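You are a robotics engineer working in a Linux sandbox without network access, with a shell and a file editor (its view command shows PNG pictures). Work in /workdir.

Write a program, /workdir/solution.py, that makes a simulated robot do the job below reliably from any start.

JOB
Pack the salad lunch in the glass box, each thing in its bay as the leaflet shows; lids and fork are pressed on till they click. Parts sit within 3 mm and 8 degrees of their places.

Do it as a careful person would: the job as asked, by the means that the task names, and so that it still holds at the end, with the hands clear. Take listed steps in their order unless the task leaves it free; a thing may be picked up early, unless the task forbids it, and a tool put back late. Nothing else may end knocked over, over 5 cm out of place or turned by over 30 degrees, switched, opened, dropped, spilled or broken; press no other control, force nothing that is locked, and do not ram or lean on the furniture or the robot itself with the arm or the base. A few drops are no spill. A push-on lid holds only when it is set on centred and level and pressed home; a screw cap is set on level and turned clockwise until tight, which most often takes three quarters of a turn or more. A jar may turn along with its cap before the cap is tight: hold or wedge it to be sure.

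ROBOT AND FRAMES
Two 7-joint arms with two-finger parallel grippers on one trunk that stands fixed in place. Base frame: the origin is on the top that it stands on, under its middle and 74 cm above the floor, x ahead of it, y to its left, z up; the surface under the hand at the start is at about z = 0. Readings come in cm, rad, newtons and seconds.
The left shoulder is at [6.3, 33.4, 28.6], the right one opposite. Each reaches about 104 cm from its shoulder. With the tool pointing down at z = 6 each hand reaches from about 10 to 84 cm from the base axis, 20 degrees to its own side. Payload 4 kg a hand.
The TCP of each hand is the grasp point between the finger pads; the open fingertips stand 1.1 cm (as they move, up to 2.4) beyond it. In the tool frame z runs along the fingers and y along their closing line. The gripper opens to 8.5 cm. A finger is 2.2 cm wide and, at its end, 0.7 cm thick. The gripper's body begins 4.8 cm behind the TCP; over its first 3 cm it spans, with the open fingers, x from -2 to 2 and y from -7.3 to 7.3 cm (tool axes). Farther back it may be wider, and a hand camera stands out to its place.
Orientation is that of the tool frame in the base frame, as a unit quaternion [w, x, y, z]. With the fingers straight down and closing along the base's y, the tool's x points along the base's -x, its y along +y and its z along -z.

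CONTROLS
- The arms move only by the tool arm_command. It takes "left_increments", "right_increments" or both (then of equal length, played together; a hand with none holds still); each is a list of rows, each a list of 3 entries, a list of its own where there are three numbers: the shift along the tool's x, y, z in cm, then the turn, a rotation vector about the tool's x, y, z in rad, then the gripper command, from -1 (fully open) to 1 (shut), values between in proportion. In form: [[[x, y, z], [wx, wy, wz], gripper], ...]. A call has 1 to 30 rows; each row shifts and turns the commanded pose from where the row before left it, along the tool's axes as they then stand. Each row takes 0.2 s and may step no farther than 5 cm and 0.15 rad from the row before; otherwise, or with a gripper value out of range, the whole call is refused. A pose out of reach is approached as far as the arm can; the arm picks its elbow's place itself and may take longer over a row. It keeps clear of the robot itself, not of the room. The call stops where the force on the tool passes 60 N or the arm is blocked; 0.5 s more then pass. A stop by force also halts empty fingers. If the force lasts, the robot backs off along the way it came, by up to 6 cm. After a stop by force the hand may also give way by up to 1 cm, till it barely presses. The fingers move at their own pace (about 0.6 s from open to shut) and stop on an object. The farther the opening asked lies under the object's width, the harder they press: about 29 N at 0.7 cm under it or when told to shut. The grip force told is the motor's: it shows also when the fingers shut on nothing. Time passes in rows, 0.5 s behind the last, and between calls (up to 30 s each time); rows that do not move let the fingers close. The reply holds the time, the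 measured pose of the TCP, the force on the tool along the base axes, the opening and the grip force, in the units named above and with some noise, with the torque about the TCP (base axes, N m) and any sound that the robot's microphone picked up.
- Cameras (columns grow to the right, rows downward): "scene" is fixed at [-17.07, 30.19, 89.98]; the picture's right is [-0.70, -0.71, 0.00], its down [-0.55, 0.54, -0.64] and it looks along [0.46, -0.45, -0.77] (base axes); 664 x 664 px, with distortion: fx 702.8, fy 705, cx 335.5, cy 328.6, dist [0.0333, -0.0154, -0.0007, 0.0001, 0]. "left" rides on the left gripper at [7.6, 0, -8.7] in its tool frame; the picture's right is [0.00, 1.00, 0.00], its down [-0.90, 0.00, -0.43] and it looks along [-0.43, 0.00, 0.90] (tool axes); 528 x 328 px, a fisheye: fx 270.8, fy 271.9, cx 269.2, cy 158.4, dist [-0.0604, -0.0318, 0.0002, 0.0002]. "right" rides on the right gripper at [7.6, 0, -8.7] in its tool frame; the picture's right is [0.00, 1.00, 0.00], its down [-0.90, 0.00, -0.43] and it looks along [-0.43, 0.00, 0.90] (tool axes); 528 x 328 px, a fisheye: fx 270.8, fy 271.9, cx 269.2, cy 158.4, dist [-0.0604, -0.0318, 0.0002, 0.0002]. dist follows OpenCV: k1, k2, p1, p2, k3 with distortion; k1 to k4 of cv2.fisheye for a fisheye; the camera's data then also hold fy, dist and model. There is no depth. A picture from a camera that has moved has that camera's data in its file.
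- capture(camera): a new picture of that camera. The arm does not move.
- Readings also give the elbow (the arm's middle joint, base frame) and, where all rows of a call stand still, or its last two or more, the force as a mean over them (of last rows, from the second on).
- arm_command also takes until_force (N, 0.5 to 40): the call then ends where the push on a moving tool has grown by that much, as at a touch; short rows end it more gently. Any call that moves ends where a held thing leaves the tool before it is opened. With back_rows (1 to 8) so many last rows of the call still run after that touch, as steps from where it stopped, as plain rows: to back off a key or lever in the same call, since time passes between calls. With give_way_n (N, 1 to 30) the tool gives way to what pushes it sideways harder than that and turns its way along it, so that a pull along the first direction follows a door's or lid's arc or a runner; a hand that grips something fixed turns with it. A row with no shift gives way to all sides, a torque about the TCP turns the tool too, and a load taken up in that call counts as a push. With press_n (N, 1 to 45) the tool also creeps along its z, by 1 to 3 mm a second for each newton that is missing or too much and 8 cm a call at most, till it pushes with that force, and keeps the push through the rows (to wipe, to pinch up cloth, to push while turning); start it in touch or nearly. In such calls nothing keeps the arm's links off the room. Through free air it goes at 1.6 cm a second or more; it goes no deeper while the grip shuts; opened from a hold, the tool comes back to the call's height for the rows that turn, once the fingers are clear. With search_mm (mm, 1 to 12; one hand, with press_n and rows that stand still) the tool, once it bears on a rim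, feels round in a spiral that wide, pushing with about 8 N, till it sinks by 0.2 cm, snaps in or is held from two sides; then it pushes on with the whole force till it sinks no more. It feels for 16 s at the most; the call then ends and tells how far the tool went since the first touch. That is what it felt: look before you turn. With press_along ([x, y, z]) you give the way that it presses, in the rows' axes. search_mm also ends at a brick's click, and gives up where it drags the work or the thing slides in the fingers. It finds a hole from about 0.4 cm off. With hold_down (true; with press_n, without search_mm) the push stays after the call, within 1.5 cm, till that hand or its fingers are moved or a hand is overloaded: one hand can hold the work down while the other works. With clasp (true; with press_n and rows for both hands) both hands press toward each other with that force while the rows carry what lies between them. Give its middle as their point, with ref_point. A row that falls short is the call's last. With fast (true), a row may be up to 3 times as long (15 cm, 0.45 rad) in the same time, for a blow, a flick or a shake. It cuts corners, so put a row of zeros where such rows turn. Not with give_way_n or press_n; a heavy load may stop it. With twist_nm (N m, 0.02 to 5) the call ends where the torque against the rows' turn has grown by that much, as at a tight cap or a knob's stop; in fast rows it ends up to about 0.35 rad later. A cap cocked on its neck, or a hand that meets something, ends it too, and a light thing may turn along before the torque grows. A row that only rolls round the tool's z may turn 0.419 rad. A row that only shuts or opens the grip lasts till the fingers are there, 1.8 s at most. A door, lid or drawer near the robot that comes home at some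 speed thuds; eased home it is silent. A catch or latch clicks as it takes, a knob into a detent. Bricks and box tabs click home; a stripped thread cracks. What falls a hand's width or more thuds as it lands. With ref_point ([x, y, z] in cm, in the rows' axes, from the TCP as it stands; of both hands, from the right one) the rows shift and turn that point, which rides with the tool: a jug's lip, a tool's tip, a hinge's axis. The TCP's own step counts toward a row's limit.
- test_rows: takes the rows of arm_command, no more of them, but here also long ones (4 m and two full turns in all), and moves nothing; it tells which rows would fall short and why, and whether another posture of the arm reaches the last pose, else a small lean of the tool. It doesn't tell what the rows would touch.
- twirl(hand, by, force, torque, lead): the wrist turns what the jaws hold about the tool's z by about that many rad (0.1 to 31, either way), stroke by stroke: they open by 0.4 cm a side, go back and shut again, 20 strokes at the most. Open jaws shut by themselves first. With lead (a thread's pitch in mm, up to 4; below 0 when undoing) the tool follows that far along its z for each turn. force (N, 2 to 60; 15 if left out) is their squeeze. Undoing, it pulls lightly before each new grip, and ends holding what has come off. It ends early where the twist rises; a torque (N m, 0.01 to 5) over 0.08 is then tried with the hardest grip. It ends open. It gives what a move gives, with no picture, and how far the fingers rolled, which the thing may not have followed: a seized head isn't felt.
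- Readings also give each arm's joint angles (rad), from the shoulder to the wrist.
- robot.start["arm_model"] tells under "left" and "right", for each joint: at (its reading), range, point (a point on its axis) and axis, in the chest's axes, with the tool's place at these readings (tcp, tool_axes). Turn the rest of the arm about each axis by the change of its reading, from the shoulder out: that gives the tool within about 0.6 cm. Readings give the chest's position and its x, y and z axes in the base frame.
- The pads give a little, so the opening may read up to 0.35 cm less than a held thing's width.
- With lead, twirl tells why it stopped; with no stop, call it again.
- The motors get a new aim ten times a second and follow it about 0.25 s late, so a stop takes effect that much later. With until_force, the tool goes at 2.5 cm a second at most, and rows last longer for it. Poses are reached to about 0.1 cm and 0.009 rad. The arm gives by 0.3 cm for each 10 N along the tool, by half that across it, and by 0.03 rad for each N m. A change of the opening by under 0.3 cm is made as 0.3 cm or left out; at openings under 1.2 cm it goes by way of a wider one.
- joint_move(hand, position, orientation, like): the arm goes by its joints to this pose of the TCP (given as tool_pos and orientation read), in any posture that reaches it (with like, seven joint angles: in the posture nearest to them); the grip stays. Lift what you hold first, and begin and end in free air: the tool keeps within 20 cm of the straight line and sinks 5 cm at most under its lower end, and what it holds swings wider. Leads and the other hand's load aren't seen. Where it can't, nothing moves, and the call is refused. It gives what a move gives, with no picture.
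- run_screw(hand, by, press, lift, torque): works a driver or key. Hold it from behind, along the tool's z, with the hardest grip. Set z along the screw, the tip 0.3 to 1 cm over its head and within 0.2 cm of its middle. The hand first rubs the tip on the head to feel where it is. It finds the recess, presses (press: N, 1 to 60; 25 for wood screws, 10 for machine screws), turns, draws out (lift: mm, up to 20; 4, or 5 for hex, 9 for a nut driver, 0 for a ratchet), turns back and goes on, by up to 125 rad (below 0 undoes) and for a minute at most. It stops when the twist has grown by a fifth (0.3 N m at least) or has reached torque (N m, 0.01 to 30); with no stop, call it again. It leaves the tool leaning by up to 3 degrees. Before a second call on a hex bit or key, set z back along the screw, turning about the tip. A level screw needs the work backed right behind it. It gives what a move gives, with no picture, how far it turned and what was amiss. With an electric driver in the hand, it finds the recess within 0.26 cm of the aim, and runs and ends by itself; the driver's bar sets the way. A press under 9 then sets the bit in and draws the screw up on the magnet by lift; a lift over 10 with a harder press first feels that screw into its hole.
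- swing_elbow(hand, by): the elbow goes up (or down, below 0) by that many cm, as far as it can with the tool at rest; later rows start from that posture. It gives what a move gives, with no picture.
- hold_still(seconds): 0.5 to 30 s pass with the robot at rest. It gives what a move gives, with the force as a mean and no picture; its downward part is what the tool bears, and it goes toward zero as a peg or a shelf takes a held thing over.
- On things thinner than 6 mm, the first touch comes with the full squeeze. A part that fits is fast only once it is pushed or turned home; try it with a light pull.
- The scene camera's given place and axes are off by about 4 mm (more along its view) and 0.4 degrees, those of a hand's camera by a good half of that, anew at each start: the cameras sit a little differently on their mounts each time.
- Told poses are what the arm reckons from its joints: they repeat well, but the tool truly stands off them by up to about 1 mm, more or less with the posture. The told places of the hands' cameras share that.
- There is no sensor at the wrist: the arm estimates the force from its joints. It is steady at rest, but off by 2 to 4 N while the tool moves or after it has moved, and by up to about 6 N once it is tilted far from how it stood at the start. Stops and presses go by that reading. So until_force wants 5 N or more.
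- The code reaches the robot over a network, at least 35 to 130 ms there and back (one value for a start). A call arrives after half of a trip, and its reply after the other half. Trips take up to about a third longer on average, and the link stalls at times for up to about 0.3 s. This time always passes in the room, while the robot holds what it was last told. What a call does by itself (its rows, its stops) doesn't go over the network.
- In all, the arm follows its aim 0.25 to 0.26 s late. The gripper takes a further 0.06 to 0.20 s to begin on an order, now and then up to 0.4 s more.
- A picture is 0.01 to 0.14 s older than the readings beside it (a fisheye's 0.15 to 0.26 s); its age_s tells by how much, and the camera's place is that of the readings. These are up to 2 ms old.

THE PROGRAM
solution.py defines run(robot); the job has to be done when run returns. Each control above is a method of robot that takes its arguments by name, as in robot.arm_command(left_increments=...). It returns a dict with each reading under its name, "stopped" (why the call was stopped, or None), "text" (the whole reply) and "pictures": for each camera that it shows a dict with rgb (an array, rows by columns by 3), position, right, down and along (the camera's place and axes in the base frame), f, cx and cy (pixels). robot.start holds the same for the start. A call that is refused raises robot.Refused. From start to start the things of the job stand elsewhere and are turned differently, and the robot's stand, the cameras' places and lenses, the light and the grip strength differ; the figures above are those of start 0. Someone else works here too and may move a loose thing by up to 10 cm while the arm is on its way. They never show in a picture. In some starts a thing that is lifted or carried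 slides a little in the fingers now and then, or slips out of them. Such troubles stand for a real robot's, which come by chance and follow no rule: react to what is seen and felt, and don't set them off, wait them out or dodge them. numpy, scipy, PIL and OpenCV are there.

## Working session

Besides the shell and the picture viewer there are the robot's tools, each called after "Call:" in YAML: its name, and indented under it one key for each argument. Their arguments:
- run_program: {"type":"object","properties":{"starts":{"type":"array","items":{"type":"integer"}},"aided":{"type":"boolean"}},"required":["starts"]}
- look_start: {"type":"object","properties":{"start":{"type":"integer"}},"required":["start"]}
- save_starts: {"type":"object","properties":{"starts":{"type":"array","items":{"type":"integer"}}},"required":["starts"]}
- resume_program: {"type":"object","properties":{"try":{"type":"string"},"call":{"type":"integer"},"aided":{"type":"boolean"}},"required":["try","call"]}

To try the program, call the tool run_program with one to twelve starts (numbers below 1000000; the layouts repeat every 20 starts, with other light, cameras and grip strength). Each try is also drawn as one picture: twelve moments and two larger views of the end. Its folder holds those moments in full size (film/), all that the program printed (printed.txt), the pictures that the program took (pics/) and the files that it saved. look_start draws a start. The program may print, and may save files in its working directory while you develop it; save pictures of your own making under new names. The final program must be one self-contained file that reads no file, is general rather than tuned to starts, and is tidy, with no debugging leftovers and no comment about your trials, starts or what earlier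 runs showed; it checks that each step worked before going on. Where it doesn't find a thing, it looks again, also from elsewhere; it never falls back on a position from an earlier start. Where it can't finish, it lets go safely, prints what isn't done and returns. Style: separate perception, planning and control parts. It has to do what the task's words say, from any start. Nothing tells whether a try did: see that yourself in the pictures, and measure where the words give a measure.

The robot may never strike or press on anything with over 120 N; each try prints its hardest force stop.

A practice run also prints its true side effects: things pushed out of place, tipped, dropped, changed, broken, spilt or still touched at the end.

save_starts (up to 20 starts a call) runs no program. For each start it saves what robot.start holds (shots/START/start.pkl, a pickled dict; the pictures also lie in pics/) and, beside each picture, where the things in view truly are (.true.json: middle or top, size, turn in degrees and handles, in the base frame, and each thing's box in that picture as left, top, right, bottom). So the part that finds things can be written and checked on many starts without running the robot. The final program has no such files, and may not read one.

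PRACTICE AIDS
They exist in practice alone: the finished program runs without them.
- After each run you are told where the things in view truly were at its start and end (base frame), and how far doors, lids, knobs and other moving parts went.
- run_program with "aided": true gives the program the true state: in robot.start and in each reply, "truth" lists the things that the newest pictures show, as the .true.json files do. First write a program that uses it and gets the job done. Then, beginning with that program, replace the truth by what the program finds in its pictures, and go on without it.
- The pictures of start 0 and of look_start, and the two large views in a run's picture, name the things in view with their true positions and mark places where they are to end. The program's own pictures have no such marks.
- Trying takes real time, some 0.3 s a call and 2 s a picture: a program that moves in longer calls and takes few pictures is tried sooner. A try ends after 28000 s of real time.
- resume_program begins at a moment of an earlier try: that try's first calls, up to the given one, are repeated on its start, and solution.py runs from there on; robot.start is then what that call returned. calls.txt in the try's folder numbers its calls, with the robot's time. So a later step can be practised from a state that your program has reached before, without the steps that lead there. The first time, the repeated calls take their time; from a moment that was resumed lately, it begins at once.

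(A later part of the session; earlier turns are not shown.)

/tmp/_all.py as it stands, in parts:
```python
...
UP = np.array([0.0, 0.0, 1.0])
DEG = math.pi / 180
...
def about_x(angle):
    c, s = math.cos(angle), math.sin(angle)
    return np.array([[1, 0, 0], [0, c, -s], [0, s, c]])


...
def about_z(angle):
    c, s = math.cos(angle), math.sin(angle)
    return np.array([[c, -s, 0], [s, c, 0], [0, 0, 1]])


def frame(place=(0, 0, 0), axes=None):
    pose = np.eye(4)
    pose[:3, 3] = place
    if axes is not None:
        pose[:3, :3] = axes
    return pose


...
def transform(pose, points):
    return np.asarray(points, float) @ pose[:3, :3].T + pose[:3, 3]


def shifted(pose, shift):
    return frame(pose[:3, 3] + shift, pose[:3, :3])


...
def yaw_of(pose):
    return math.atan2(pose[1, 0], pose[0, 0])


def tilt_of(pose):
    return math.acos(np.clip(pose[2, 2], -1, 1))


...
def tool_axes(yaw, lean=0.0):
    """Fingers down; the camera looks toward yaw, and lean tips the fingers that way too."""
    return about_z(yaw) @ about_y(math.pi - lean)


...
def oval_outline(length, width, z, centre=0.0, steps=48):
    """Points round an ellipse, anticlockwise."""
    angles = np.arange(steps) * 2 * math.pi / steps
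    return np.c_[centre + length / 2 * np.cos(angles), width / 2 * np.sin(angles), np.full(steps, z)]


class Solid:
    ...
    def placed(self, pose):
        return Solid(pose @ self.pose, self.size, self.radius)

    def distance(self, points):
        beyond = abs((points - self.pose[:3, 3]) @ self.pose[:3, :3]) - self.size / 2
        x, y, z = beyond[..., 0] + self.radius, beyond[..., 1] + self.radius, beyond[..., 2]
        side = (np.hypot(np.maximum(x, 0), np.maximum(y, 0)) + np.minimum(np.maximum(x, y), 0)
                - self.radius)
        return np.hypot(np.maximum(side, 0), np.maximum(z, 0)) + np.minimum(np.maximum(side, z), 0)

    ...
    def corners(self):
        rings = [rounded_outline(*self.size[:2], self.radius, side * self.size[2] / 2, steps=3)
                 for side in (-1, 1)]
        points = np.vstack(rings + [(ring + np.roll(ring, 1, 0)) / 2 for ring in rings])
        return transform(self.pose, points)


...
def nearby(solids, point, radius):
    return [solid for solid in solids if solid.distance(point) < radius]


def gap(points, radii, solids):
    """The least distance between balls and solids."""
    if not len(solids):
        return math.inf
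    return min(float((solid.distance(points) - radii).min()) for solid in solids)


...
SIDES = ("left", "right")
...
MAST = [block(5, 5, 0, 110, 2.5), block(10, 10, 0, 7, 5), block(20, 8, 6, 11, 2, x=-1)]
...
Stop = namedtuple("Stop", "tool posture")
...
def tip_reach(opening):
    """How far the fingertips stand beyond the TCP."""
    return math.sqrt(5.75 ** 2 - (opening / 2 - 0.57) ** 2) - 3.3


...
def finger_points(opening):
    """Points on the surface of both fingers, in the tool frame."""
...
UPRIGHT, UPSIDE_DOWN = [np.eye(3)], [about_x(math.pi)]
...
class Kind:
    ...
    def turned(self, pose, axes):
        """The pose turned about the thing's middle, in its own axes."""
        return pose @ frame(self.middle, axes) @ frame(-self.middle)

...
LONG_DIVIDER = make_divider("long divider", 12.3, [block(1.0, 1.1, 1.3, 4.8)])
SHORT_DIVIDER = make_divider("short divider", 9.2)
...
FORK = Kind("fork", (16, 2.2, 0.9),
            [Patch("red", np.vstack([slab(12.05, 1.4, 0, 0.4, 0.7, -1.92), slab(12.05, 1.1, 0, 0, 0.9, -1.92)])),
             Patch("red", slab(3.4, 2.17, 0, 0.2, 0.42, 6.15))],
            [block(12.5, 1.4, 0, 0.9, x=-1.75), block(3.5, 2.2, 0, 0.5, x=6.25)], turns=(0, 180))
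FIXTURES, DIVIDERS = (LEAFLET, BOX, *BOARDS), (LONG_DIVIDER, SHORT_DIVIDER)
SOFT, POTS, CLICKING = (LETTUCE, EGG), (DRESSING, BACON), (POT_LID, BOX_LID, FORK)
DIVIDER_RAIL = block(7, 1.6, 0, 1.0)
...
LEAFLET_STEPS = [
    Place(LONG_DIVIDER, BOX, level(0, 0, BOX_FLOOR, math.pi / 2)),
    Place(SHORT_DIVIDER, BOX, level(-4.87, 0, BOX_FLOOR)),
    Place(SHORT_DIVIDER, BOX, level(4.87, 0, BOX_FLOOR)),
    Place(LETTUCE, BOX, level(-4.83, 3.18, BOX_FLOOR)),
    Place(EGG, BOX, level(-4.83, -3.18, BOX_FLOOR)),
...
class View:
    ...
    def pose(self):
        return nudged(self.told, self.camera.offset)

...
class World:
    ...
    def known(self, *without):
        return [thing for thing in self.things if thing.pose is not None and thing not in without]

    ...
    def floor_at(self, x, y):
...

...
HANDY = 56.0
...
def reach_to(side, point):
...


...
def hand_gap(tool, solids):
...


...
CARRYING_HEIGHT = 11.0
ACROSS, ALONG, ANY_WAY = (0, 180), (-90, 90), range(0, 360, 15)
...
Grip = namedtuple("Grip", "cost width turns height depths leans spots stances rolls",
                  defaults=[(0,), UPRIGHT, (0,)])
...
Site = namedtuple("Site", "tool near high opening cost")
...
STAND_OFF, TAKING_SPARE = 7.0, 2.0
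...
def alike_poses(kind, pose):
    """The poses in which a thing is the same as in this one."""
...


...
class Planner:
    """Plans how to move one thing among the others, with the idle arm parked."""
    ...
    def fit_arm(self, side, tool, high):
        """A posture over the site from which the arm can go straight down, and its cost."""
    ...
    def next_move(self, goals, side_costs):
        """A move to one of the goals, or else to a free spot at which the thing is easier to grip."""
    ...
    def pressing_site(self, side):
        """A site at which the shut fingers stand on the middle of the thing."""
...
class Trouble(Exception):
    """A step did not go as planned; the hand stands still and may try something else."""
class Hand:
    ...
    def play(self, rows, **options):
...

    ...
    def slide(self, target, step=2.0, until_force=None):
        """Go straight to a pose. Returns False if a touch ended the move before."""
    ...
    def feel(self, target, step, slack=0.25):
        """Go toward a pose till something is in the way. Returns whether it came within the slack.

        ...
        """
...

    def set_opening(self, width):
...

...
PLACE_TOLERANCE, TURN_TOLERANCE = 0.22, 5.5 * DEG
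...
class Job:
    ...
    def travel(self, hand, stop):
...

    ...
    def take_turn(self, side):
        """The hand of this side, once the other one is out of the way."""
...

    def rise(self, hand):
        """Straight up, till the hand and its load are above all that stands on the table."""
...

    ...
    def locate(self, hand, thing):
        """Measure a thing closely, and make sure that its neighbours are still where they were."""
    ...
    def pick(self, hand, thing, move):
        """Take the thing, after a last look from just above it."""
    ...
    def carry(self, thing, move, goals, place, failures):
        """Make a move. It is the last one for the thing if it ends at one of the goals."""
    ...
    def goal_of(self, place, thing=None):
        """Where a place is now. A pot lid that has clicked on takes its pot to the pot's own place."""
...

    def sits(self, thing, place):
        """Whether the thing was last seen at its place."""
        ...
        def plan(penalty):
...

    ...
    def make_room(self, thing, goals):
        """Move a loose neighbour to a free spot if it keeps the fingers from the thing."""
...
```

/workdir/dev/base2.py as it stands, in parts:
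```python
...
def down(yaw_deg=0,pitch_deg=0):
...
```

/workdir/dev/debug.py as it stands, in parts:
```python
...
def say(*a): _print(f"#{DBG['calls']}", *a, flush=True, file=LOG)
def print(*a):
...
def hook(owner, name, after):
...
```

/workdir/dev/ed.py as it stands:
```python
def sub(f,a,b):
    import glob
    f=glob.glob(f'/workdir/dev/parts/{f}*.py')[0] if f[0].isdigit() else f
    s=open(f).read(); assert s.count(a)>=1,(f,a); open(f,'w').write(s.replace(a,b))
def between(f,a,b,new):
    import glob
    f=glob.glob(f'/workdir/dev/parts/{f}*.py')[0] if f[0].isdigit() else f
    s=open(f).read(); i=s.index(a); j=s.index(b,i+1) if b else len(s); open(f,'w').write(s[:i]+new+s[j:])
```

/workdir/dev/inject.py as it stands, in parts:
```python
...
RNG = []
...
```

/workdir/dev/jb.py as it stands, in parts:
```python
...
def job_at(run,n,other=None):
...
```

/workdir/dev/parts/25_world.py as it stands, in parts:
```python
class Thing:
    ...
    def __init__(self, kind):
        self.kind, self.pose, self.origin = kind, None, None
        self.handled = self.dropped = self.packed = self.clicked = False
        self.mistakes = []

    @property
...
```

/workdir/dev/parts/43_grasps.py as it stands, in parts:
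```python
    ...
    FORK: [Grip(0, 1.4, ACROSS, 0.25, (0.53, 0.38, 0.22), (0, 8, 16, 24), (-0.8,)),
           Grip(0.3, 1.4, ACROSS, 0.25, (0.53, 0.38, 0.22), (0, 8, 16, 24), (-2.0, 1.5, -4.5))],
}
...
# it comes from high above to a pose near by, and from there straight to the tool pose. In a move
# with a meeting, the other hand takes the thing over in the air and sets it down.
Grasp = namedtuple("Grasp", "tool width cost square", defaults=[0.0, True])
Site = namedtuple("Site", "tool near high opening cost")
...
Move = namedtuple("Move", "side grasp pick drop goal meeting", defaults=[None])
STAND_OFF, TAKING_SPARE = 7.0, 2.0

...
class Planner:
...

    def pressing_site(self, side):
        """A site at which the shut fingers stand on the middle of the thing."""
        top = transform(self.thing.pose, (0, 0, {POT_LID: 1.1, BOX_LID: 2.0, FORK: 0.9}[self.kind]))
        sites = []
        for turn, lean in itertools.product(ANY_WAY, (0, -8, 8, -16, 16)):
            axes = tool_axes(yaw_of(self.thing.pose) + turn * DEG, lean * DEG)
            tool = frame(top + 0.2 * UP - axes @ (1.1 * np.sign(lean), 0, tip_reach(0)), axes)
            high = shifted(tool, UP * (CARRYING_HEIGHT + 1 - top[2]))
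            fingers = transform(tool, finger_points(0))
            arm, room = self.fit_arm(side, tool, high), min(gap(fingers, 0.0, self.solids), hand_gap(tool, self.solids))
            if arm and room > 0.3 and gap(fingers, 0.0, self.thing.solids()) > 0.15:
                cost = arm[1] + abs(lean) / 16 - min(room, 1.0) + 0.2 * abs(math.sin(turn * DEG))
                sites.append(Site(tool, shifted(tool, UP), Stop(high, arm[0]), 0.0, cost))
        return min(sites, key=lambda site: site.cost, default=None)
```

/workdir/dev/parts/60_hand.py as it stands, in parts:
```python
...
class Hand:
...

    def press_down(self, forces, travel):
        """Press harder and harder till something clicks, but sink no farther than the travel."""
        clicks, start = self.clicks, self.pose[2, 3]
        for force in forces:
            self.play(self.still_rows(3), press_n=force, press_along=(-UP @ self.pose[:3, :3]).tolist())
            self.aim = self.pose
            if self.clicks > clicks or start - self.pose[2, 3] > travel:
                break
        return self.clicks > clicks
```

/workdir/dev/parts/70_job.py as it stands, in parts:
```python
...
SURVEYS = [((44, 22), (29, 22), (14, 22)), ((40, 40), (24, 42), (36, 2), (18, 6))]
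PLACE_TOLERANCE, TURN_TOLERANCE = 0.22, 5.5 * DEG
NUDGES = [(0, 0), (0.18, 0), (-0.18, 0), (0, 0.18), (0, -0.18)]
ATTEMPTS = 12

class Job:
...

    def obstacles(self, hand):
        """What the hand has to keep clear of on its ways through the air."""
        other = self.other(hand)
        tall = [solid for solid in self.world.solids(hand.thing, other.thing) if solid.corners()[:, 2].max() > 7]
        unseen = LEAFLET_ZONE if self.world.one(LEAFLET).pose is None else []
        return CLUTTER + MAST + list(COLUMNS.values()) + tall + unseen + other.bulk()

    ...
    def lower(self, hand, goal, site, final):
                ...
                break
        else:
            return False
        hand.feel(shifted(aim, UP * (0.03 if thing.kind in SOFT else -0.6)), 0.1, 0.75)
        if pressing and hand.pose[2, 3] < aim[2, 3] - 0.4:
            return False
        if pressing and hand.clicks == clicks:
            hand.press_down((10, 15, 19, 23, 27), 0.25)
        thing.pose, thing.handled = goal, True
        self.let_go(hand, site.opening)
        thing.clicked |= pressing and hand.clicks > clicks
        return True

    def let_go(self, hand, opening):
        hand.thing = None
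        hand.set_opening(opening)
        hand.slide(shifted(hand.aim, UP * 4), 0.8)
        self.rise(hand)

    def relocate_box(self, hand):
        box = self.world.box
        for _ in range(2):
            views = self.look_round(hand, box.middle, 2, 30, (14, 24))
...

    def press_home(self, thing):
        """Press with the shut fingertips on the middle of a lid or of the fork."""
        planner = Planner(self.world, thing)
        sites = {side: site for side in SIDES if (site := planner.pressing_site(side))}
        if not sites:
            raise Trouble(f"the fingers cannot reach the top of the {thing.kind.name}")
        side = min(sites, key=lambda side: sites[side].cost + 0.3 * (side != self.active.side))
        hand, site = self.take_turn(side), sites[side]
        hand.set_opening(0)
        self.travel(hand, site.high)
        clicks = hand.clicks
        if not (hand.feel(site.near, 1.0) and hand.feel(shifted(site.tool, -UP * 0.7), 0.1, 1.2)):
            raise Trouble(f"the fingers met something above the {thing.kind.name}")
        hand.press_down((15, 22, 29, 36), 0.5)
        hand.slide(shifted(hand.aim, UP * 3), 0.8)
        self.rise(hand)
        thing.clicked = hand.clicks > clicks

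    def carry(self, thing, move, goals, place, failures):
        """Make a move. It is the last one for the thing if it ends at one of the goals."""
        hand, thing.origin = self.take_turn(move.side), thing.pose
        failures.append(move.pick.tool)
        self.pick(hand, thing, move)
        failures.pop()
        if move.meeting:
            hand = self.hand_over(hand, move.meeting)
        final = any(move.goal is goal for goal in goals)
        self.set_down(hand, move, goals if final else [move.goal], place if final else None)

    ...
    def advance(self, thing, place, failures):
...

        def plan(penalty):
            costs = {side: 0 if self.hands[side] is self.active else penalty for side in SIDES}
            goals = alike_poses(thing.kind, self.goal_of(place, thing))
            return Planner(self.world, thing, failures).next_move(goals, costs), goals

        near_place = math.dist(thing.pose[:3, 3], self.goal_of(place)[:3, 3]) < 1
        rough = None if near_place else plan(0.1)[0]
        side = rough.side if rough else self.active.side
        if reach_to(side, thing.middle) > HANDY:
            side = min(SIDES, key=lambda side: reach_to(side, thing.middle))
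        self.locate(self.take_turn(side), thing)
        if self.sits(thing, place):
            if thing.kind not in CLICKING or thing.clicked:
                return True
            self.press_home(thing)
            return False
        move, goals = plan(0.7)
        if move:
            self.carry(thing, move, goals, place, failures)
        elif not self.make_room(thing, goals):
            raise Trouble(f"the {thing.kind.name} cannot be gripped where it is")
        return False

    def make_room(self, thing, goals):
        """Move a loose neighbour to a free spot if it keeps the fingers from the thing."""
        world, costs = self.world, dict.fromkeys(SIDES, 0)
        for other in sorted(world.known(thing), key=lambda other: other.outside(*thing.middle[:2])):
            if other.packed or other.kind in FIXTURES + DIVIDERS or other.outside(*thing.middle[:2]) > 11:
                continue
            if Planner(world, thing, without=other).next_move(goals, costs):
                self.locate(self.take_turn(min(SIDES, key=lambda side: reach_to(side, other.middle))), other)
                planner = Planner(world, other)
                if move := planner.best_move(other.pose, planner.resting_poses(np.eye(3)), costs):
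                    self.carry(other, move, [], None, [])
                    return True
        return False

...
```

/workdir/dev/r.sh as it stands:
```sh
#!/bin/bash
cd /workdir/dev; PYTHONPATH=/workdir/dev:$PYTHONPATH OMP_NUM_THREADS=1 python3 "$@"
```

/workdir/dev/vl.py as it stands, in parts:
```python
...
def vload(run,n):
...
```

View /tmp/m.png

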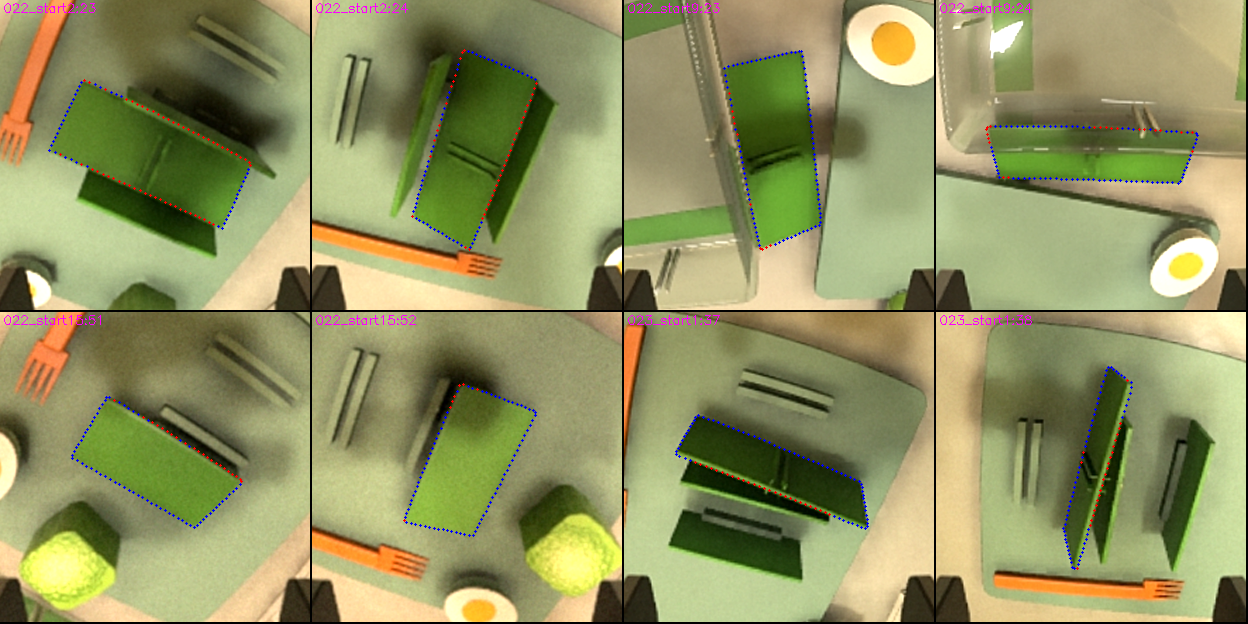

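```bash
cd /workdir/dev; cat > /tmp/e.py <<'E'
from ed import *
between('43','''    def pressing_site(self, side):''',None,'''    def pressing_site(self, side, shift=0 * UP):
        """A site at which the shut fingers stand on the middle of the thing and can draw it by a shift."""
        own, heights = self.thing.solids(), np.arange(0, 5, 0.05)
        top = self.thing.middle + UP * next(
            (each for each in heights if gap(self.thing.middle + oval_outline(2.2, 2.2, each), 0.0, own) > 0), 5)
        sinking = UP * (transform(self.thing.pose, self.kind.hull)[:, 2].min() + min(self.kind.size) - top[2]) * shift.any()
        solids, sites = nearby(self.solids, top, 30), []
        for turn, lean in itertools.product(ANY_WAY, (0, -8, 8, -16, 16, -32, 32)):
            axes = tool_axes(yaw_of(self.thing.pose) + turn * DEG, lean * DEG)
            tool = frame(top + 0.2 * UP - axes @ (1.1 * np.sign(lean), 0, tip_reach(0)), axes)
            high, end = shifted(tool, UP * (CARRYING_HEIGHT + 1 - top[2])), shifted(tool, shift + sinking)
            arm = self.fit_arm(side, tool, high)
            if not arm or not self.fit_arm(side, end, tool) or gap(transform(tool, finger_points(0)), 0.0, own) < 0.1:
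                continue
            way = [shifted(tool, share * shift + share ** 4 * sinking) for share in np.linspace(0, 1, 1 + 4 * shift.any())]
            room = min(min(gap(transform(each, finger_points(0)), 0.0, solids), hand_gap(each, solids)) for each in way)
            if room > 0.15:
                cost = arm[1] + abs(lean) / 16 - 2 * min(room, 1.0) + 0.2 * abs(math.sin(turn * DEG))
                sites.append(Site(tool, shifted(tool, UP), Stop(high, arm[0]), 0.0, cost))
        return min(sites, key=lambda site: site.cost, default=None)

    def drags(self):
        """Shifts along the table that bring the thing to more room and run it into nothing, the best first."""
        ticks = [np.linspace(-size / 2, size / 2, int(size / 0.6) + 1) for size in self.kind.size]
        body = transform(self.thing.pose, np.array(list(itertools.product(*ticks))) + self.kind.middle)
        body, middle = body[::len(body) // 400 + 1], self.thing.middle
        bottom, boards = body[:, 2].min(), [solid for board in self.world.boards() for solid in board.solids()]
        solids = [each for each in nearby(self.solids + boards, middle, 24) if each.corners()[:, 2].max() > bottom + 0.4]
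        flat, found = body * (1, 1, 0) + UP * (bottom + 0.5), []
        for turn in range(0, 360, 5):
            shifts = np.arange(15)[:, None] * about_z(yaw_of(self.thing.pose) + turn * DEG)[:, 0]
            moved, rooms = (np.min([solid.distance(points + shifts[:, None]) for solid in solids + MAST], 0)
                            for points in (body + 0.2 * UP, flat))
            rubbing = (moved < 0.1).sum(1)
            free = np.cumsum(rubbing > 1.3 * rubbing[0] + 2) == 0
            for shift, room in list(zip(shifts[free], np.minimum(rooms[free], 2.5)))[2:]:
                floors = {self.world.floor_at(*(point + shift)[:2]) for point in flat[[0, len(flat) // 2, -1]]}
                reach = min(reach_to(side, middle + shift) for side in SIDES)
                cost = 0.04 * np.linalg.norm(shift) + 0.1 * max(24 - reach, reach - 42, 0) + 0.7 * len(floors)
                found.append((room.mean() + 0.5 * room.min() - cost, shift))
        return [shift for _, shift in sorted(found, key=lambda each: -each[0])]

    def best_stroke(self, shifts, side_costs):
        """The first of the shifts that a hand can make with its fingertips on the thing."""
        for shift in shifts:
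            sites = {side: site for side in SIDES if (site := self.pressing_site(side, shift))}
            if sites:
                side = min(sites, key=lambda side: sites[side].cost + side_costs[side])
                return Stroke(side, sites[side], shift)
        return None
''')
sub('43','''STAND_OFF, TAKING_SPARE''','''Stroke = namedtuple("Stroke", "side site shift")
STAND_OFF, TAKING_SPARE''')
sub('43','''# with a meeting, the other hand takes the thing over in the air and sets it down.
''','''# with a meeting, the other hand takes the thing over in the air and sets it down. In a stroke, the
# shut fingertips press on a thing and draw it along.
''')
sub('43','''(0, 8, 16, 24), (-2.0, 1.5, -4.5))],''','''(0, 8, 16, 24), (-2.0, 1.5, -4.5), UPRIGHT + UPSIDE_DOWN),
           Grip(0.3, 1.4, ACROSS, 0.25, (0.0,), (32, 40), (-0.8, 1.5))],''')
sub('60','''    def press_down(self''','''    def wipe(self, shift, force):
        """Move along the table while pressing down."""
        rows = [[(shift @ self.aim[:3, :3] / 30).tolist(), [0, 0, 0], self.grip]] * 30
        self.play(rows, press_n=force, press_along=(-UP @ self.pose[:3, :3]).tolist())
        self.aim = self.pose

    def press_down(self''')
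between('70','''    def press_home(self, thing):''','''    def carry(self''','''    def touch_top(self, thing, shifts):
        """Set the shut fingertips on the middle of a thing. Returns the hand, and the shift that it can make."""
        stroke = Planner(self.world, thing).best_stroke(shifts, self.side_costs(0.3))
        if stroke is None:
            raise Trouble(f"the fingers cannot get at the {thing.kind.name}")
        hand, site = self.take_turn(stroke.side), stroke.site
        hand.set_opening(0)
        self.travel(hand, site.high)
        if not (hand.feel(site.near, 1.0) and hand.feel(shifted(site.tool, -UP * 0.7), 0.1, 1.2)):
            raise Trouble(f"the fingers met something above the {thing.kind.name}")
        return hand, stroke.shift

    def press_home(self, thing):
        hand, _ = self.touch_top(thing, [0 * UP])
        thing.clicked = hand.press_down((15, 22, 29, 36), 0.5)
        thing.presses += 1
        self.lift_off(hand)

    def drag(self, thing):
        """Draw a flat thing to where the fingers have room for it."""
        hand, shift = self.touch_top(thing, Planner(self.world, thing).drags()[:60:5])
        hand.wipe(shift, DRAG_FORCE)
        thing.pose, thing.handled = shifted(thing.pose, shift), False
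        self.lift_off(hand)

''')
sub('70','''        hand.set_opening(opening)
        hand.slide(shifted(hand.aim, UP * 4), 0.8)
        self.rise(hand)
''','''        hand.set_opening(opening)
        self.lift_off(hand)

    def lift_off(self, hand):
        hand.slide(shifted(hand.aim, UP * 4), 0.8)
        self.rise(hand)
''')
sub('70','''    def obstacles(self, hand):''','''    def side_costs(self, penalty):
        """What it costs to use each hand, with a penalty for changing hands."""
        return {side: 0 if hand is self.active else penalty for side, hand in self.hands.items()}

    def obstacles(self, hand):''')
between('70','''        def plan(penalty):''','''    def make_room''','''        def plan(penalty):
            goals = alike_poses(thing.kind, self.goal_of(place, thing))
            return Planner(self.world, thing, failures).next_move(goals, self.side_costs(penalty)), goals

        near_place = math.dist(thing.pose[:3, 3], self.goal_of(place)[:3, 3]) < 1
        rough = None if near_place else plan(0.1)[0]
        side = rough.side if rough else self.active.side
        if reach_to(side, thing.middle) > HANDY:
            side = min(SIDES, key=lambda side: reach_to(side, thing.middle))
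        self.locate(self.take_turn(side), thing)
        if self.sits(thing, place):
            if thing.kind not in CLICKING or thing.clicked:
                return True
            if thing.presses < 2:
                self.press_home(thing)
                return False
            if thing.kind is FORK:
                # Its two faces look alike, but it clicks in only with the right one up.
                thing.pose = FORK.turned(thing.pose, about_x(math.pi))
        move, goals = plan(0.7)
        if move:
            self.carry(thing, move, goals, place, failures)
        elif thing.kind in DIVIDERS + CLICKING and not thing.clicked:
            self.drag(thing)
        elif not self.make_room(thing, goals):
            raise Trouble(f"the {thing.kind.name} cannot be gripped where it is")
        return False

''')
sub('70','thing.pose, thing.handled = goal, True','thing.pose, thing.handled, thing.presses = goal, True, 0')
sub('70','ATTEMPTS = 12','ATTEMPTS, DRAG_FORCE = 16, 6.0')
sub('70','PLACE_TOLERANCE, TURN_TOLERANCE = 0.22','PLACE_TOLERANCE, TURN_TOLERANCE = 0.2')
sub('25','        self.mistakes = []\n','        self.presses, self.mistakes = 0, []\n')
E
python3 - < /tmp/e.py; cat > t22.py <<'E'
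from jb import *
for run,n,kind in (('022_start2',25,LONG_DIVIDER),('022_start9',25,LONG_DIVIDER),('022_start15',53,SHORT_DIVIDER),('021_start9',30,LONG_DIVIDER),('021_start2',38,LONG_DIVIDER),('023_start16',122,FORK)):
    J,v=job_at(run,n); W=J.world; W.rails=[DIVIDER_RAIL.placed(t.pose) for t in vload(run,17).W.known() if t.kind in DIVIDERS]
    th=[t for t in W.known() if t.kind is kind and not t.packed]
    if not th: print(run,'none'); continue
    th=max(th,key=lambda t:tilt_of(t.pose)); P=Planner(W,th); t0=time.time(); D=P.drags(); t1=time.time()
    s=P.best_stroke(D[:60:5],dict(left=0,right=0))
    print(run,th.middle,round(tilt_of(th.pose)/DEG),round(yaw_of(th.pose)/DEG),len(D),D[:1],s and (s.side,s.shift,s.site.tool[:3,2],round(s.site.cost,1)),f'{t1-t0:.1f} {time.time()-t1:.1f}')
    if kind is FORK:
        m=P.next_move(alike_poses(FORK,J.goal_of(LEAFLET_STEPS[-1])),dict(left=0,right=0)); print(m and (m.side,m.pick.tool[:3,2],m.goal[:3,3],m.meeting is not None))
        th.pose=FORK.turned(J.goal_of(LEAFLET_STEPS[-1]),about_x(math.pi)); t0=time.time()
        m=Planner(W,th).next_move(alike_poses(FORK,J.goal_of(LEAFLET_STEPS[-1])),dict(left=0,right=0)); print(m and (m.side,m.pick.tool[:3,2],m.goal[:3,2:],m.meeting is not None),time.time()-t0)
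E
./r.sh t22.py
```

```text
022_start2 [33.18  40.757  2.367] 64 2 187 [array([13.885,  1.793,  0.   ])] ('left', array([13.885,  1.793,  0.   ]), array([-0.,  0., -1.]), np.float64(-1.5)) 0.4 0.9
022_start9 [30.625  1.105  1.136] 64 8 50 [array([-13.976,  -0.817,   0.   ])] ('left', array([-13.976,  -0.817,   0.   ]), array([-0., -0., -1.]), -1.3) 0.4 2.2
022_start15 [32.238 36.166  2.022] 74 -3 121 [array([ 5.515, -2.362,  0.   ])] ('left', array([ 5.515, -2.362,  0.   ]), array([-0.,  0., -1.]), np.float64(-1.7)) 0.3 1.1
021_start9 none
021_start2 none
023_start16 [18.779 38.826  1.651] 0 -96 621 [array([-3.31 , 13.603,  0.   ])] ('left', array([-3.31 , 13.603,  0.   ]), array([-0.058, -0.527, -0.848]), 0.0) 0.2 0.3
('right', array([ 0.015,  0.138, -0.99 ]), array([23.868,  3.162,  7.75 ]), False)
('left', array([-0., -0., -1.]), array([[  0. ,  26. ],
       [  0. , -18. ],
       [  1. ,   1.2]]), True) 20.098984479904175
```

```bash
cd /workdir/dev; cat inj.sh; tail -3 ../runs/022_start2/solution.py | cut -c1-200; cat >> debug.py <<'E'
hook(Hand, 'wipe', lambda r, h, s, f: say('  WIPE', s, 'to', h.pose[:3, 3]))
E
grep -n "SEED *=" ../runs/022_start2/solution.py | cut -c1-100
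```

```text
#!/bin/bash
# inj.sh 'python lines'
cd /workdir/dev; (cat parts/[0-9]*.py debug.py inject.py; echo "SEED=0"; echo "$1") > ../solution.py; python3 -m py_compile ../solution.py
Job.set_down = set_down
SEED=0
DROP=lambda k: 1; del LEAFLET_STEPS[3:]
2126:SEED=0
```

```bash
cd /workdir/dev; ./inj.sh 'DROP=lambda k: 1; del LEAFLET_STEPS[3:]'
```

```text
(no output)
```

Call:
run_program:
  starts: [2,9,15,3,12,7]
  aided: true

```text
start 2: the program ran to its end; ended at 1482 s after 597 calls; force stops 0; side effects: none; picture: runs/024_start2/film.png
truly, at the start (base frame, cm): glass lunch box middle [28.9, 10.5, 3.2], turned -90.0 degrees; long divider middle [33.9, 49.1, 3.6], turned 2.0 degrees; short divider middle [34.1, 43.8, 3.6], turned 2.0 degrees; short divider middle [34.4, 38.5, 3.6], turned 2.0 degrees; lettuce chunk middle [39.4, 27.3, 3.1], turned 83.0 degrees; boiled egg half middle [29.1, 25.9, 2.3], turned -133.0 degrees; dressing pot middle [37.0, -3.7, 2.9], turned 81.0 degrees; bacon pot middle [26.9, -9.2, 2.9], turned -116.0 degrees; pot lid middle [8.4, -16.3, 0.6], turned 154.0 degrees; pot lid middle [28.9, -18.9, 1.8], turned -164.0 degrees; lunch box lid middle [42.9, -26.1, 2.4], turned 92.0 degrees; travel fork middle [23.8, 43.0, 1.7], turned -86.0 degrees; prep board middle [32.4, 38.5, 1.1], turned -88.0 degrees; lunch leaflet middle [59.0, 13.9, 13.3], turned -93.0 degrees; prep board middle [32.9, -18.0, 0.6], turned -93.0 degrees
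truly, at the end (base frame, cm): glass lunch box middle [28.9, 10.5, 3.2], turned -90.0 degrees; long divider middle [28.9, 10.5, 3.1], turned 0.0 degrees; short divider middle [28.9, 5.8, 3.1], turned -90.0 degrees; short divider middle [28.9, 15.4, 3.1], turned -90.0 degrees; lettuce chunk middle [39.4, 27.3, 3.1], turned 83.0 degrees; boiled egg half middle [29.1, 25.9, 2.3], turned -133.0 degrees; dressing pot middle [37.0, -3.7, 2.9], turned 81.0 degrees; bacon pot middle [26.9, -9.2, 2.9], turned -116.0 degrees; pot lid middle [8.4, -16.3, 0.6], turned 154.0 degrees; pot lid middle [28.9, -18.9, 1.8], turned -164.0 degrees; lunch box lid middle [42.9, -26.1, 2.4], turned 92.0 degrees; travel fork middle [23.7, 43.0, 1.7], turned -86.0 degrees; prep board middle [32.4, 38.6, 1.1], turned -88.0 degrees
The lunch is packed.

start 9: the program ran to its end; ended at 1247 s after 518 calls; force stops 0; side effects: none; picture: runs/024_start9/film.png
truly, at the start (base frame, cm): glass lunch box middle [29.4, -8.2, 3.2], turned -171.0 degrees; long divider middle [34.4, 28.8, 3.6], turned -2.0 degrees; short divider middle [34.2, 23.5, 3.6], turned -2.0 degrees; short divider middle [34.1, 18.2, 3.6], turned -2.0 degrees; lettuce chunk middle [44.8, 13.3, 2.7], turned -84.0 degrees; boiled egg half middle [23.1, 7.2, 2.3], turned 73.0 degrees; dressing pot middle [23.6, -21.6, 2.4], turned 123.0 degrees; bacon pot middle [23.1, -33.5, 2.9], turned -90.0 degrees; pot lid middle [19.0, -42.2, 1.6], turned 82.0 degrees; pot lid middle [23.1, -49.6, 1.8], turned -90.0 degrees; lunch box lid middle [39.9, -46.4, 2.6], turned -125.0 degrees; travel fork middle [23.8, 23.5, 1.7], turned -90.0 degrees; lunch leaflet middle [59.4, -2.1, 13.3], turned -91.0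 degrees; prep board middle [31.9, -38.0, 0.6], turned -90.0 degrees; prep board middle [32.1, 18.4, 1.1], turned -92.0 degrees
truly, at the end (base frame, cm): glass lunch box middle [29.3, -8.3, 3.2], turned -170.0 degrees; long divider middle [29.3, -8.3, 3.1], turned 100.0 degrees; short divider middle [24.6, -9.1, 3.1], turned -170.0 degrees; short divider middle [34.1, -7.4, 3.1], turned -170.0 degrees; lettuce chunk middle [45.1, 13.5, 2.6], turned -90.0 degrees; boiled egg half middle [23.1, 7.6, 2.3], turned 73.0 degrees; dressing pot middle [23.6, -21.6, 2.4], turned 123.0 degrees; bacon pot middle [23.1, -33.5, 2.9], turned -90.0 degrees; pot lid middle [19.0, -42.2, 1.6], turned 82.0 degrees; pot lid middle [23.1, -49.6, 1.8], turned -90.0 degrees; lunch box lid middle [39.9, -46.4, 2.6], turned -125.0 degrees; travel fork middle [23.7, 23.8, 1.7], turned -90.0 degrees; prep board middle [31.9, -38.0, 0.6], turned -90.0 degrees
The lunch is packed.

start 15: the program ran to its end; ended at 1068 s after 455 calls; force stops 0; side effects: none; picture: runs/024_start15/film.png
truly, at the start (base frame, cm): glass lunch box middle [29.0, 11.1, 3.2], turned -98.0 degrees; long divider middle [34.4, 49.4, 3.6], turned -3.0 degrees; short divider middle [34.1, 44.1, 3.6], turned -3.0 degrees; short divider middle [33.8, 38.8, 3.6], turned -3.0 degrees; lettuce chunk middle [30.3, 28.6, 3.1], turned -114.0 degrees; boiled egg half middle [22.8, 31.7, 2.3], turned -105.0 degrees; dressing pot middle [23.1, -6.0, 2.9], turned -90.0 degrees; bacon pot middle [23.1, -13.5, 2.9], turned -90.0 degrees; pot lid middle [15.3, -21.8, 0.6], turned -124.0 degrees; pot lid middle [25.0, -29.7, 1.8], turned -135.0 degrees; lunch box lid middle [36.7, -18.0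, 2.6], turned -90.0 degrees; travel fork middle [23.7, 44.3, 1.7], turned -91.0 degrees; prep board middle [31.9, -18.0, 0.6], turned -90.0 degrees; lunch leaflet middle [57.7, 17.6, 13.3], turned -85.0 degrees; prep board middle [31.8, 39.0, 1.1], turned -93.0 degrees
truly, at the end (base frame, cm): glass lunch box middle [29.0, 11.1, 3.2], turned -98.0 degrees; long divider middle [29.0, 11.1, 3.1], turned 172.0 degrees; short divider middle [28.4, 6.2, 3.1], turned -98.0 degrees; short divider middle [29.7, 15.9, 3.1], turned 83.0 degrees; lettuce chunk middle [30.3, 28.6, 3.1], turned -113.0 degrees; boiled egg half middle [22.8, 31.7, 2.3], turned -104.0 degrees; dressing pot middle [23.1, -6.0, 2.9], turned -90.0 degrees; bacon pot middle [23.1, -13.5, 2.9], turned -90.0 degrees; pot lid middle [15.3, -21.8, 0.6], turned -124.0 degrees; pot lid middle [25.0, -29.7, 1.8], turned -135.0 degrees; lunch box lid middle [36.7, -18.0, 2.6], turned -90.0 degrees; travel fork middle [23.7, 44.3, 1.7], turned -91.0 degrees; prep board middle [31.8, 39.0, 1.1], turned -93.0 degrees
The lunch is packed.

start 3: the program ran to its end; ended at 1589 s after 623 calls; force stops 0; side effects: none; picture: runs/024_start3/film.png
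truly, at the start (base frame, cm): glass lunch box middle [28.4, 4.7, 3.2], turned -162.0 degrees; long divider middle [30.6, 46.3, 3.6], turned -8.0 degrees; short divider middle [29.9, 41.0, 3.6], turned -8.0 degrees; short divider middle [29.2, 35.8, 3.6], turned -8.0 degrees; lettuce chunk middle [37.0, 26.7, 3.1], turned -44.0 degrees; boiled egg half middle [22.8, 23.4, 2.3], turned -3.0 degrees; dressing pot middle [18.1, -11.0, 2.9], turned -90.0 degrees; bacon pot middle [20.0, -26.6, 2.9], turned -1.0 degrees; pot lid middle [8.1, -23.4, 0.6], turned -155.0 degrees; pot lid middle [18.1, -34.6, 1.8], turned -90.0 degrees; lunch box lid middle [31.7, -23.0, 2.6], turned -90.0 degrees; travel fork middle [19.5, 42.0, 1.7], turned -95.0 degrees; lunch leaflet middle [54.4, 4.9, 13.3], turned -90.0 degrees; prep board middle [26.9, -23.0, 0.6], turned -90.0 degrees; prep board middle [27.3, 36.1, 1.1], turned -98.0 degrees
truly, at the end (base frame, cm): glass lunch box middle [28.4, 4.7, 3.2], turned -162.0 degrees; long divider middle [28.4, 4.7, 3.1], turned 108.0 degrees; short divider middle [29.9, 40.8, 3.6], turned -8.0 degrees; short divider middle [31.3, 26.0, 1.4], turned -79.0 degrees; lettuce chunk middle [38.6, 26.6, 2.9], turned -52.0 degrees; boiled egg half middle [22.7, 23.4, 2.3], turned -3.0 degrees; dressing pot middle [18.1, -11.0, 2.9], turned -90.0 degrees; bacon pot middle [20.0, -26.6, 2.9], turned -1.0 degrees; pot lid middle [8.1, -23.4, 0.6], turned -155.0 degrees; pot lid middle [18.1, -34.6, 1.8], turned -90.0 degrees; lunch box lid middle [31.7, -23.0, 2.6], turned -90.0 degrees; travel fork middle [19.5, 42.0, 1.7], turned -95.0 degrees; prep board middle [27.3, 36.1, 1.1], turned -98.0 degrees
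Giving up, since the fingers missed the short divider. Not packed: short divider, short divider.

start 12: the program ran to its end; ended at 754 s after 334 calls; force stops 0; side effects: none; picture: runs/024_start12/film.png
truly, at the start (base frame, cm): glass lunch box middle [22.8, 12.9, 3.2], turned -178.0 degrees; long divider middle [34.8, 47.7, 3.6], turned -2.0 degrees; short divider middle [34.6, 42.4, 3.6], turned -2.0 degrees; short divider middle [34.4, 37.1, 3.6], turned -2.0 degrees; lettuce chunk middle [43.0, 25.7, 3.1], turned 42.0 degrees; boiled egg half middle [24.8, 27.1, 2.3], turned -99.0 degrees; dressing pot middle [40.8, -1.3, 2.3], turned -20.0 degrees; bacon pot middle [22.7, -13.6, 2.9], turned -90.0 degrees; pot lid middle [7.6, -21.6, 0.6], turned 157.0 degrees; pot lid middle [22.7, -29.7, 1.8], turned -90.0 degrees; lunch box lid middle [38.1, -19.3, 2.6], turned 88.0 degrees; travel fork middle [24.2, 42.4, 1.7], turned -90.0 degrees; lunch leaflet middle [60.0, 12.7, 13.3], turned -90.0 degrees; prep board middle [32.4, 37.3, 1.1], turned -92.0 degrees; prep board middle [31.5, -18.1, 0.6], turned -90.0 degrees
truly, at the end (base frame, cm): glass lunch box middle [22.8, 12.9, 3.2], turned -178.0 degrees; long divider middle [22.8, 12.9, 3.1], turned -88.0 degrees; short divider middle [17.9, 12.7, 3.1], turned 2.0 degrees; short divider middle [27.6, 13.1, 3.1], turned -178.0 degrees; lettuce chunk middle [43.0, 25.7, 3.1], turned 42.0 degrees; boiled egg half middle [24.8, 27.1, 2.3], turned -99.0 degrees; dressing pot middle [40.8, -1.3, 2.3], turned -20.0 degrees; bacon pot middle [22.7, -13.6, 2.9], turned -90.0 degrees; pot lid middle [7.6, -21.6, 0.6], turned 157.0 degrees; pot lid middle [22.7, -29.7, 1.8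], turned -90.0 degrees; lunch box lid middle [38.1, -19.3, 2.6], turned 88.0 degrees; travel fork middle [24.2, 42.4, 1.7], turned -90.0 degrees; prep board middle [32.4, 37.3, 1.1], turned -92.0 degrees
The lunch is packed.

start 7: the program ran to its end; ended at 1437 s after 595 calls; force stops 0; side effects: none; picture: runs/024_start7/film.png
truly, at the start (base frame, cm): glass lunch box middle [29.1, -9.4, 3.2], turned 9.0 degrees; long divider middle [33.9, 28.5, 3.6], turned 0.0 degrees; short divider middle [33.9, 23.2, 3.6], turned 0.0 degrees; short divider middle [33.9, 17.9, 3.6], turned 0.0 degrees; lettuce chunk middle [37.5, 6.2, 3.1], turned -108.0 degrees; boiled egg half middle [26.0, 2.7, 1.8], turned 125.0 degrees; dressing pot middle [41.8, -26.3, 2.9], turned -178.0 degrees; bacon pot middle [25.8, -32.8, 2.9], turned 69.0 degrees; pot lid middle [16.6, -40.1, 0.6], turned -47.0 degrees; pot lid middle [23.1, -49.6, 1.8], turned -90.0 degrees; lunch box lid middle [39.2, -48.1, 2.6], turned 151.0 degrees; travel fork middle [23.1, 32.6, 1.7], turned 74.0 degrees; lunch leaflet middle [58.5, -5.4, 13.3], turned -86.0 degrees; prep board middle [31.9, -38.0, 0.6], turned -90.0 degrees
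truly, at the end (base frame, cm): glass lunch box middle [29.1, -9.4, 3.2], turned 9.0 degrees; long divider middle [14.5, 13.1, 2.3], turned 18.0 degrees; short divider middle [16.7, 17.0, 3.6], turned 18.0 degrees; short divider middle [18.4, 11.7, 3.6], turned 18.0 degrees; lettuce chunk middle [25.5, 2.2, 3.1], turned -88.0 degrees; boiled egg half middle [22.8, -2.6, 2.1], turned -171.0 degrees; dressing pot middle [41.8, -26.3, 2.9], turned -178.0 degrees; bacon pot middle [25.8, -32.8, 2.9], turned 69.0 degrees; pot lid middle [16.6, -40.1, 0.6], turned -47.0 degrees; pot lid middle [23.1, -49.6, 1.8], turned -90.0 degrees; lunch box lid middle [39.2, -48.1, 2.6], turned 151.0 degrees; travel fork middle [3.5, 23.4, 1.5], turned 80.0 degrees; prep board middle [31.9, -38.0, 0.6], turned -90.0 degrees
Giving up, since the long divider is not where it was. Not packed: long divider, short divider, short divider.
```

```bash
cd /workdir/runs; for s in 2 9 15 3 7; do echo "== $s"; grep -E "INJ|WIPE|>>|plan|blocked|measure|grip" 024_start$s/log.txt | sed -E 's/Trying again, since//; s/divider//; s/cost.*//; s/last look.*//; s/\[([0-9]+), [0-9, ]+\]/v\1/' | cut -c1-110 | awk -v s=$s '(s==3&&NR>22&&NR<62)||(s==7&&NR<34)||((s==2||s==9||s==15)&&/WIPE|>>|None|blocked/)' ; done
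```

```text
== 2
#76 >>  the arm stopped: stopped in row 6 (left hand): the held thing left the tool; the commanded pose is now
#137 >>  the arm stopped: stopped in row 7 (left hand): the held thing left the tool; the commanded pose is no
#205 >>  it slipped out.
#215 plan short  None 2.5s
#228 plan short  None 2.4s
#233   WIPE [-2.93 -2.73  0.  ] to [30.31 33.45  3.94]
#248 plan short  None 2.5s
#253   WIPE [-0.21 -1.99  0.  ] to [32.46 33.88  4.07]
#255 plan short  None 2.9s
#268 plan short  None 2.6s
#273   WIPE [-1.76 -2.43  0.  ] to [30.81 33.36  3.98]
#288 plan short  None 2.4s
#293   WIPE [-0.53 -1.93  0.  ] to [31.98 33.82  4.12]
#308 plan short  None 2.4s
#313   WIPE [-0.69 -1.88  0.  ] to [31.92 33.65  3.91]
#315 plan short  None 2.6s
#328 plan short  None 2.8s
#333   WIPE [-0.64 -1.9   0.  ] to [31.78 33.21  3.92]
#360 >>  the fingers missed the short .
#389 >>  the fingers missed the short .
#406 plan short  None 2.8s
#411   WIPE [-0.53 -1.93  0.  ] to [31.46 32.99  3.9 ]
#435 >>  the arm stopped: stopped in row 3 (left hand): the held thing left the tool; the commanded pose is no
#470 >>  a move was refused: it found no way there; nothing moved.
#502 >>  a move was refused: it found no way there; nothing moved.
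#534 >>  a move was refused: it found no way there; nothing moved.
#595 >> The lunch is packed.
== 9
#76 >>  it slipped out.
#86 plan long  None 4.9s
#99 plan long  None 4.9s
#104   WIPE [-14.    -0.31   0.  ] to [14.61  0.27  2.51]
#116 >>  the long  is not where it was.
#116 plan long  None 4.6s
#129 plan long  None 4.2s
#134   WIPE [-14.    -0.31   0.  ] to [16.08  0.77  2.54]
#149 plan long  None 5.0s
#154   WIPE [-13.99  -0.55   0.  ] to [13.94  1.11  3.68]
#228 >>  it slipped out.
#238 plan short  None 2.6s
#251 plan short  None 2.1s
#256   WIPE [-13.98  -0.66   0.  ] to [20.08  0.84  2.38]
#258 plan short  None 2.2s
#265 >>  the short  is not where it was.
#265 plan short  None 3.7s
#278 plan short  None 3.2s
#283   WIPE [-13.95  -1.18   0.  ] to [19.51  1.21  2.82]
#285 plan short  None 3.7s
#298 plan short  None 4.1s
#303   WIPE [-8.72  2.22  0.  ] to [13.53  2.95  2.69]
#332 >>  the arm stopped: stopped in row 3 (right hand): the held thing left the tool; the commanded pose is n
#366 >>  the arm stopped: stopped in row 3 (right hand): the held thing left the tool; the commanded pose is n
#453 >>  it slipped out.
#516 >> The lunch is packed.
== 15
#78 >>  it slipped out.
#122 >>  a move was refused: it found no way there; nothing moved.
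#152 >>  the fingers missed the long .
#166 >>  the long  is not where it was.
#197 >>  the long  did not pass from hand to hand.
#231 >>  the fingers missed the long .
#305 >>  it slipped out.
#390 >>  it slipped out.
#453 >> The lunch is packed.
== 3
#210 plan short  right HANDOVER w4.8 final 
#221   grip False 4.24 0.3 
#222 >>  the fingers missed the short .
#233 measure short  True v45 (0.87, 180) [29.6  24.65  1.47] err [-0.    0.05  0.07] y-0 t90/90
#239 measure short  True v45 (0.86, 342) [29.6  24.64  1.47] err [0.   0.04 0.07] y-0 t90/90
#239 plan short  right HANDOVER w4.8 final 
#250   grip False 4.24 0.6 
#251 >>  the fingers missed the short .
#262 measure short  True v50 (0.87, 180) [30.11 24.74  1.47] err [0.01 0.04 0.07] y-1 t90/90
#268 measure short  True v50 (0.88, 342) [30.1  24.74  1.45] err [0.   0.04 0.05] y-1 t90/90
#268 plan short  right HANDOVER w4.8 final 
#279   grip False 4.28 0.4 
#280 >>  the fingers missed the short .
#291 measure short  True v55 (0.87, 172) [30.56 24.86  1.45] err [-0.04  0.06  0.05] y0 t90/90
#297 measure short  True v55 (0.86, 334) [30.57 24.84  1.45] err [-0.03  0.04  0.05] y0 t90/90
#297 plan short  right HANDOVER w4.8 final 
#308   grip False 4.28 0.5 
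#309 >>  the fingers missed the short .
#320 measure short  True v60 (0.85, 164) [31.04 24.93  1.45] err [-0.06  0.03  0.05] y-0 t90/90
#326 measure short  True v60 (0.85, 325) [31.05 24.92  1.45] err [-0.05  0.02  0.05] y-1 t90/90
#326 plan short  right HANDOVER w4.8 final 
#337   grip False 4.28 0.2 
#338 >>  the fingers missed the short .
#349 measure short  True v65 (0.87, 157) [31.48 25.06  1.48] err [-0.02  0.06  0.08] y-1 t90/90
#355 measure short  True v65 (0.87, 315) [31.47 25.06  1.45] err [-0.03  0.06  0.05] y-0 t90/90
#355 plan short  right HANDOVER w4.8 final 
#366   grip False 4.32 0.8 
#367 >>  the fingers missed the short .
#378 measure short  True v70 (0.86, 154) [31.74 25.13  1.46] err [-0.06  0.03  0.06] y0 t90/90
#384 measure short  True v70 (0.84, 307) [31.74 25.11  1.46] err [-0.06  0.01  0.06] y0 t90/90
#384 plan short  right HANDOVER w4.8 final 
#395   grip False 4.32 0.2 
#396 >>  the fingers missed the short .
#407 measure short  True v75 (0.86, 152) [31.85 25.21  1.47] err [-0.05  0.01  0.07] y-0 t90/90
#413 measure short  True v75 (0.86, 307) [31.85 25.21  1.46] err [-0.05  0.01  0.06] y-0 t90/90
#413 plan short  right HANDOVER w4.8 final 
#424   grip False 4.24 0.1 
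#425 >>  the fingers missed the short .
#436 measure short  True v80 (0.84, 150) [32.1  25.34  1.48] err [-0.    0.04  0.08] y0 t90/90
== 7
#63 measure long  True v17 (0.72, 178) [33.88 28.48  3.6 ] err [-0.02 -0.02 -0.  ] y0 t0/0
#63 plan long  left  w1.1 final 
#71   grip True 1.12 41.9 
#76 INJECTED drop of long  [32.05 14.57 15.67]
#76 >>  it slipped out.
#86 plan long  None 2.9s
#93 measure long  True v23 (0.74, 133) [33.01 20.17  2.39] err [ 0.01 -0.03  0.09] y-0 t64/65
#99 measure long  True v23 (0.81, 232) [33.02 20.17  2.39] err [ 0.02 -0.03  0.09] y-0 t64/65
#99 plan long  left  w4.4 stage [41.87 40.92  0.15] t64 
#107   grip True 4.08 9.1 
#108   ! arm_command stopped in row 3 (left hand): the held thing left the tool; the commanded pose is now the
#108 >>  the arm stopped: stopped in row 3 (left hand): the held thing left the tool; the commanded pose is no
#119 plan long  None 2.9s
#126 measure long  True v31 (0.75, 136) [33.03 20.3   2.38] err [-0.07  0.    0.08] y-0 t64/65
#132 measure long  True v31 (0.8, 235) [33.03 20.29  2.4 ] err [-0.07 -0.01  0.1 ] y-0 t64/65
#132 plan long  None 2.9s
#137   WIPE [-12.71  -5.87   0.  ] to [20.51 15.15  5.21]
#149 measure long  True v35 (0.43, 200) [22.74 15.13  2.29] err [-0.06 -0.17 -0.01] y-1 t75/65
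#155 measure long  False v35 (0.41, 389) [22.74 15.13  2.29] err [-0.06 -0.17 -0.01] y-1 t75/65
#155 >>  the long  is not where it was.
#162 measure long  True v39 (0.42, 199) [22.76 15.36  2.43] err [-0.04  0.06  0.13] y-1 t64/65
#168 measure long  False v39 (0.29, 386) [22.76 15.36  2.43] err [-0.04  0.06  0.13] y-1 t64/65
#168 >>  the long  is not where it was.
#168 plan long  None 0.7s
#177 measure long  True v43 (0.42, 181) [22.66 15.46  1.99] err [-0.14  0.16 -0.31] y2 t62/65
#183 measure long  True v43 (0.44, 367) [22.76 15.32  2.41] err [-0.04  0.02  0.11] y1 t64/65
#235 plan long  None 3.3s
#243   WIPE [-11.92  -1.39   0.  ] to [11.04 14.03  3.62]
#252 measure long  False v61 (0.31, 138) [10.84 13.93  2.41] err [-10.46  -1.27   0.11] y-1 t64/65
#252 measure long  False [62] (0.28, 59) [10.84 13.93  2.41] err [-10.46  -1.27   0.11] y-1 t64/65
#252 >>  the long  is not where it was.
#252 plan long  None 3.1s
#259 measure long  True v63 (0.74, 128) [21.29 15.37  2.41] err [-0.01  0.17  0.11] y0 t63/65
```

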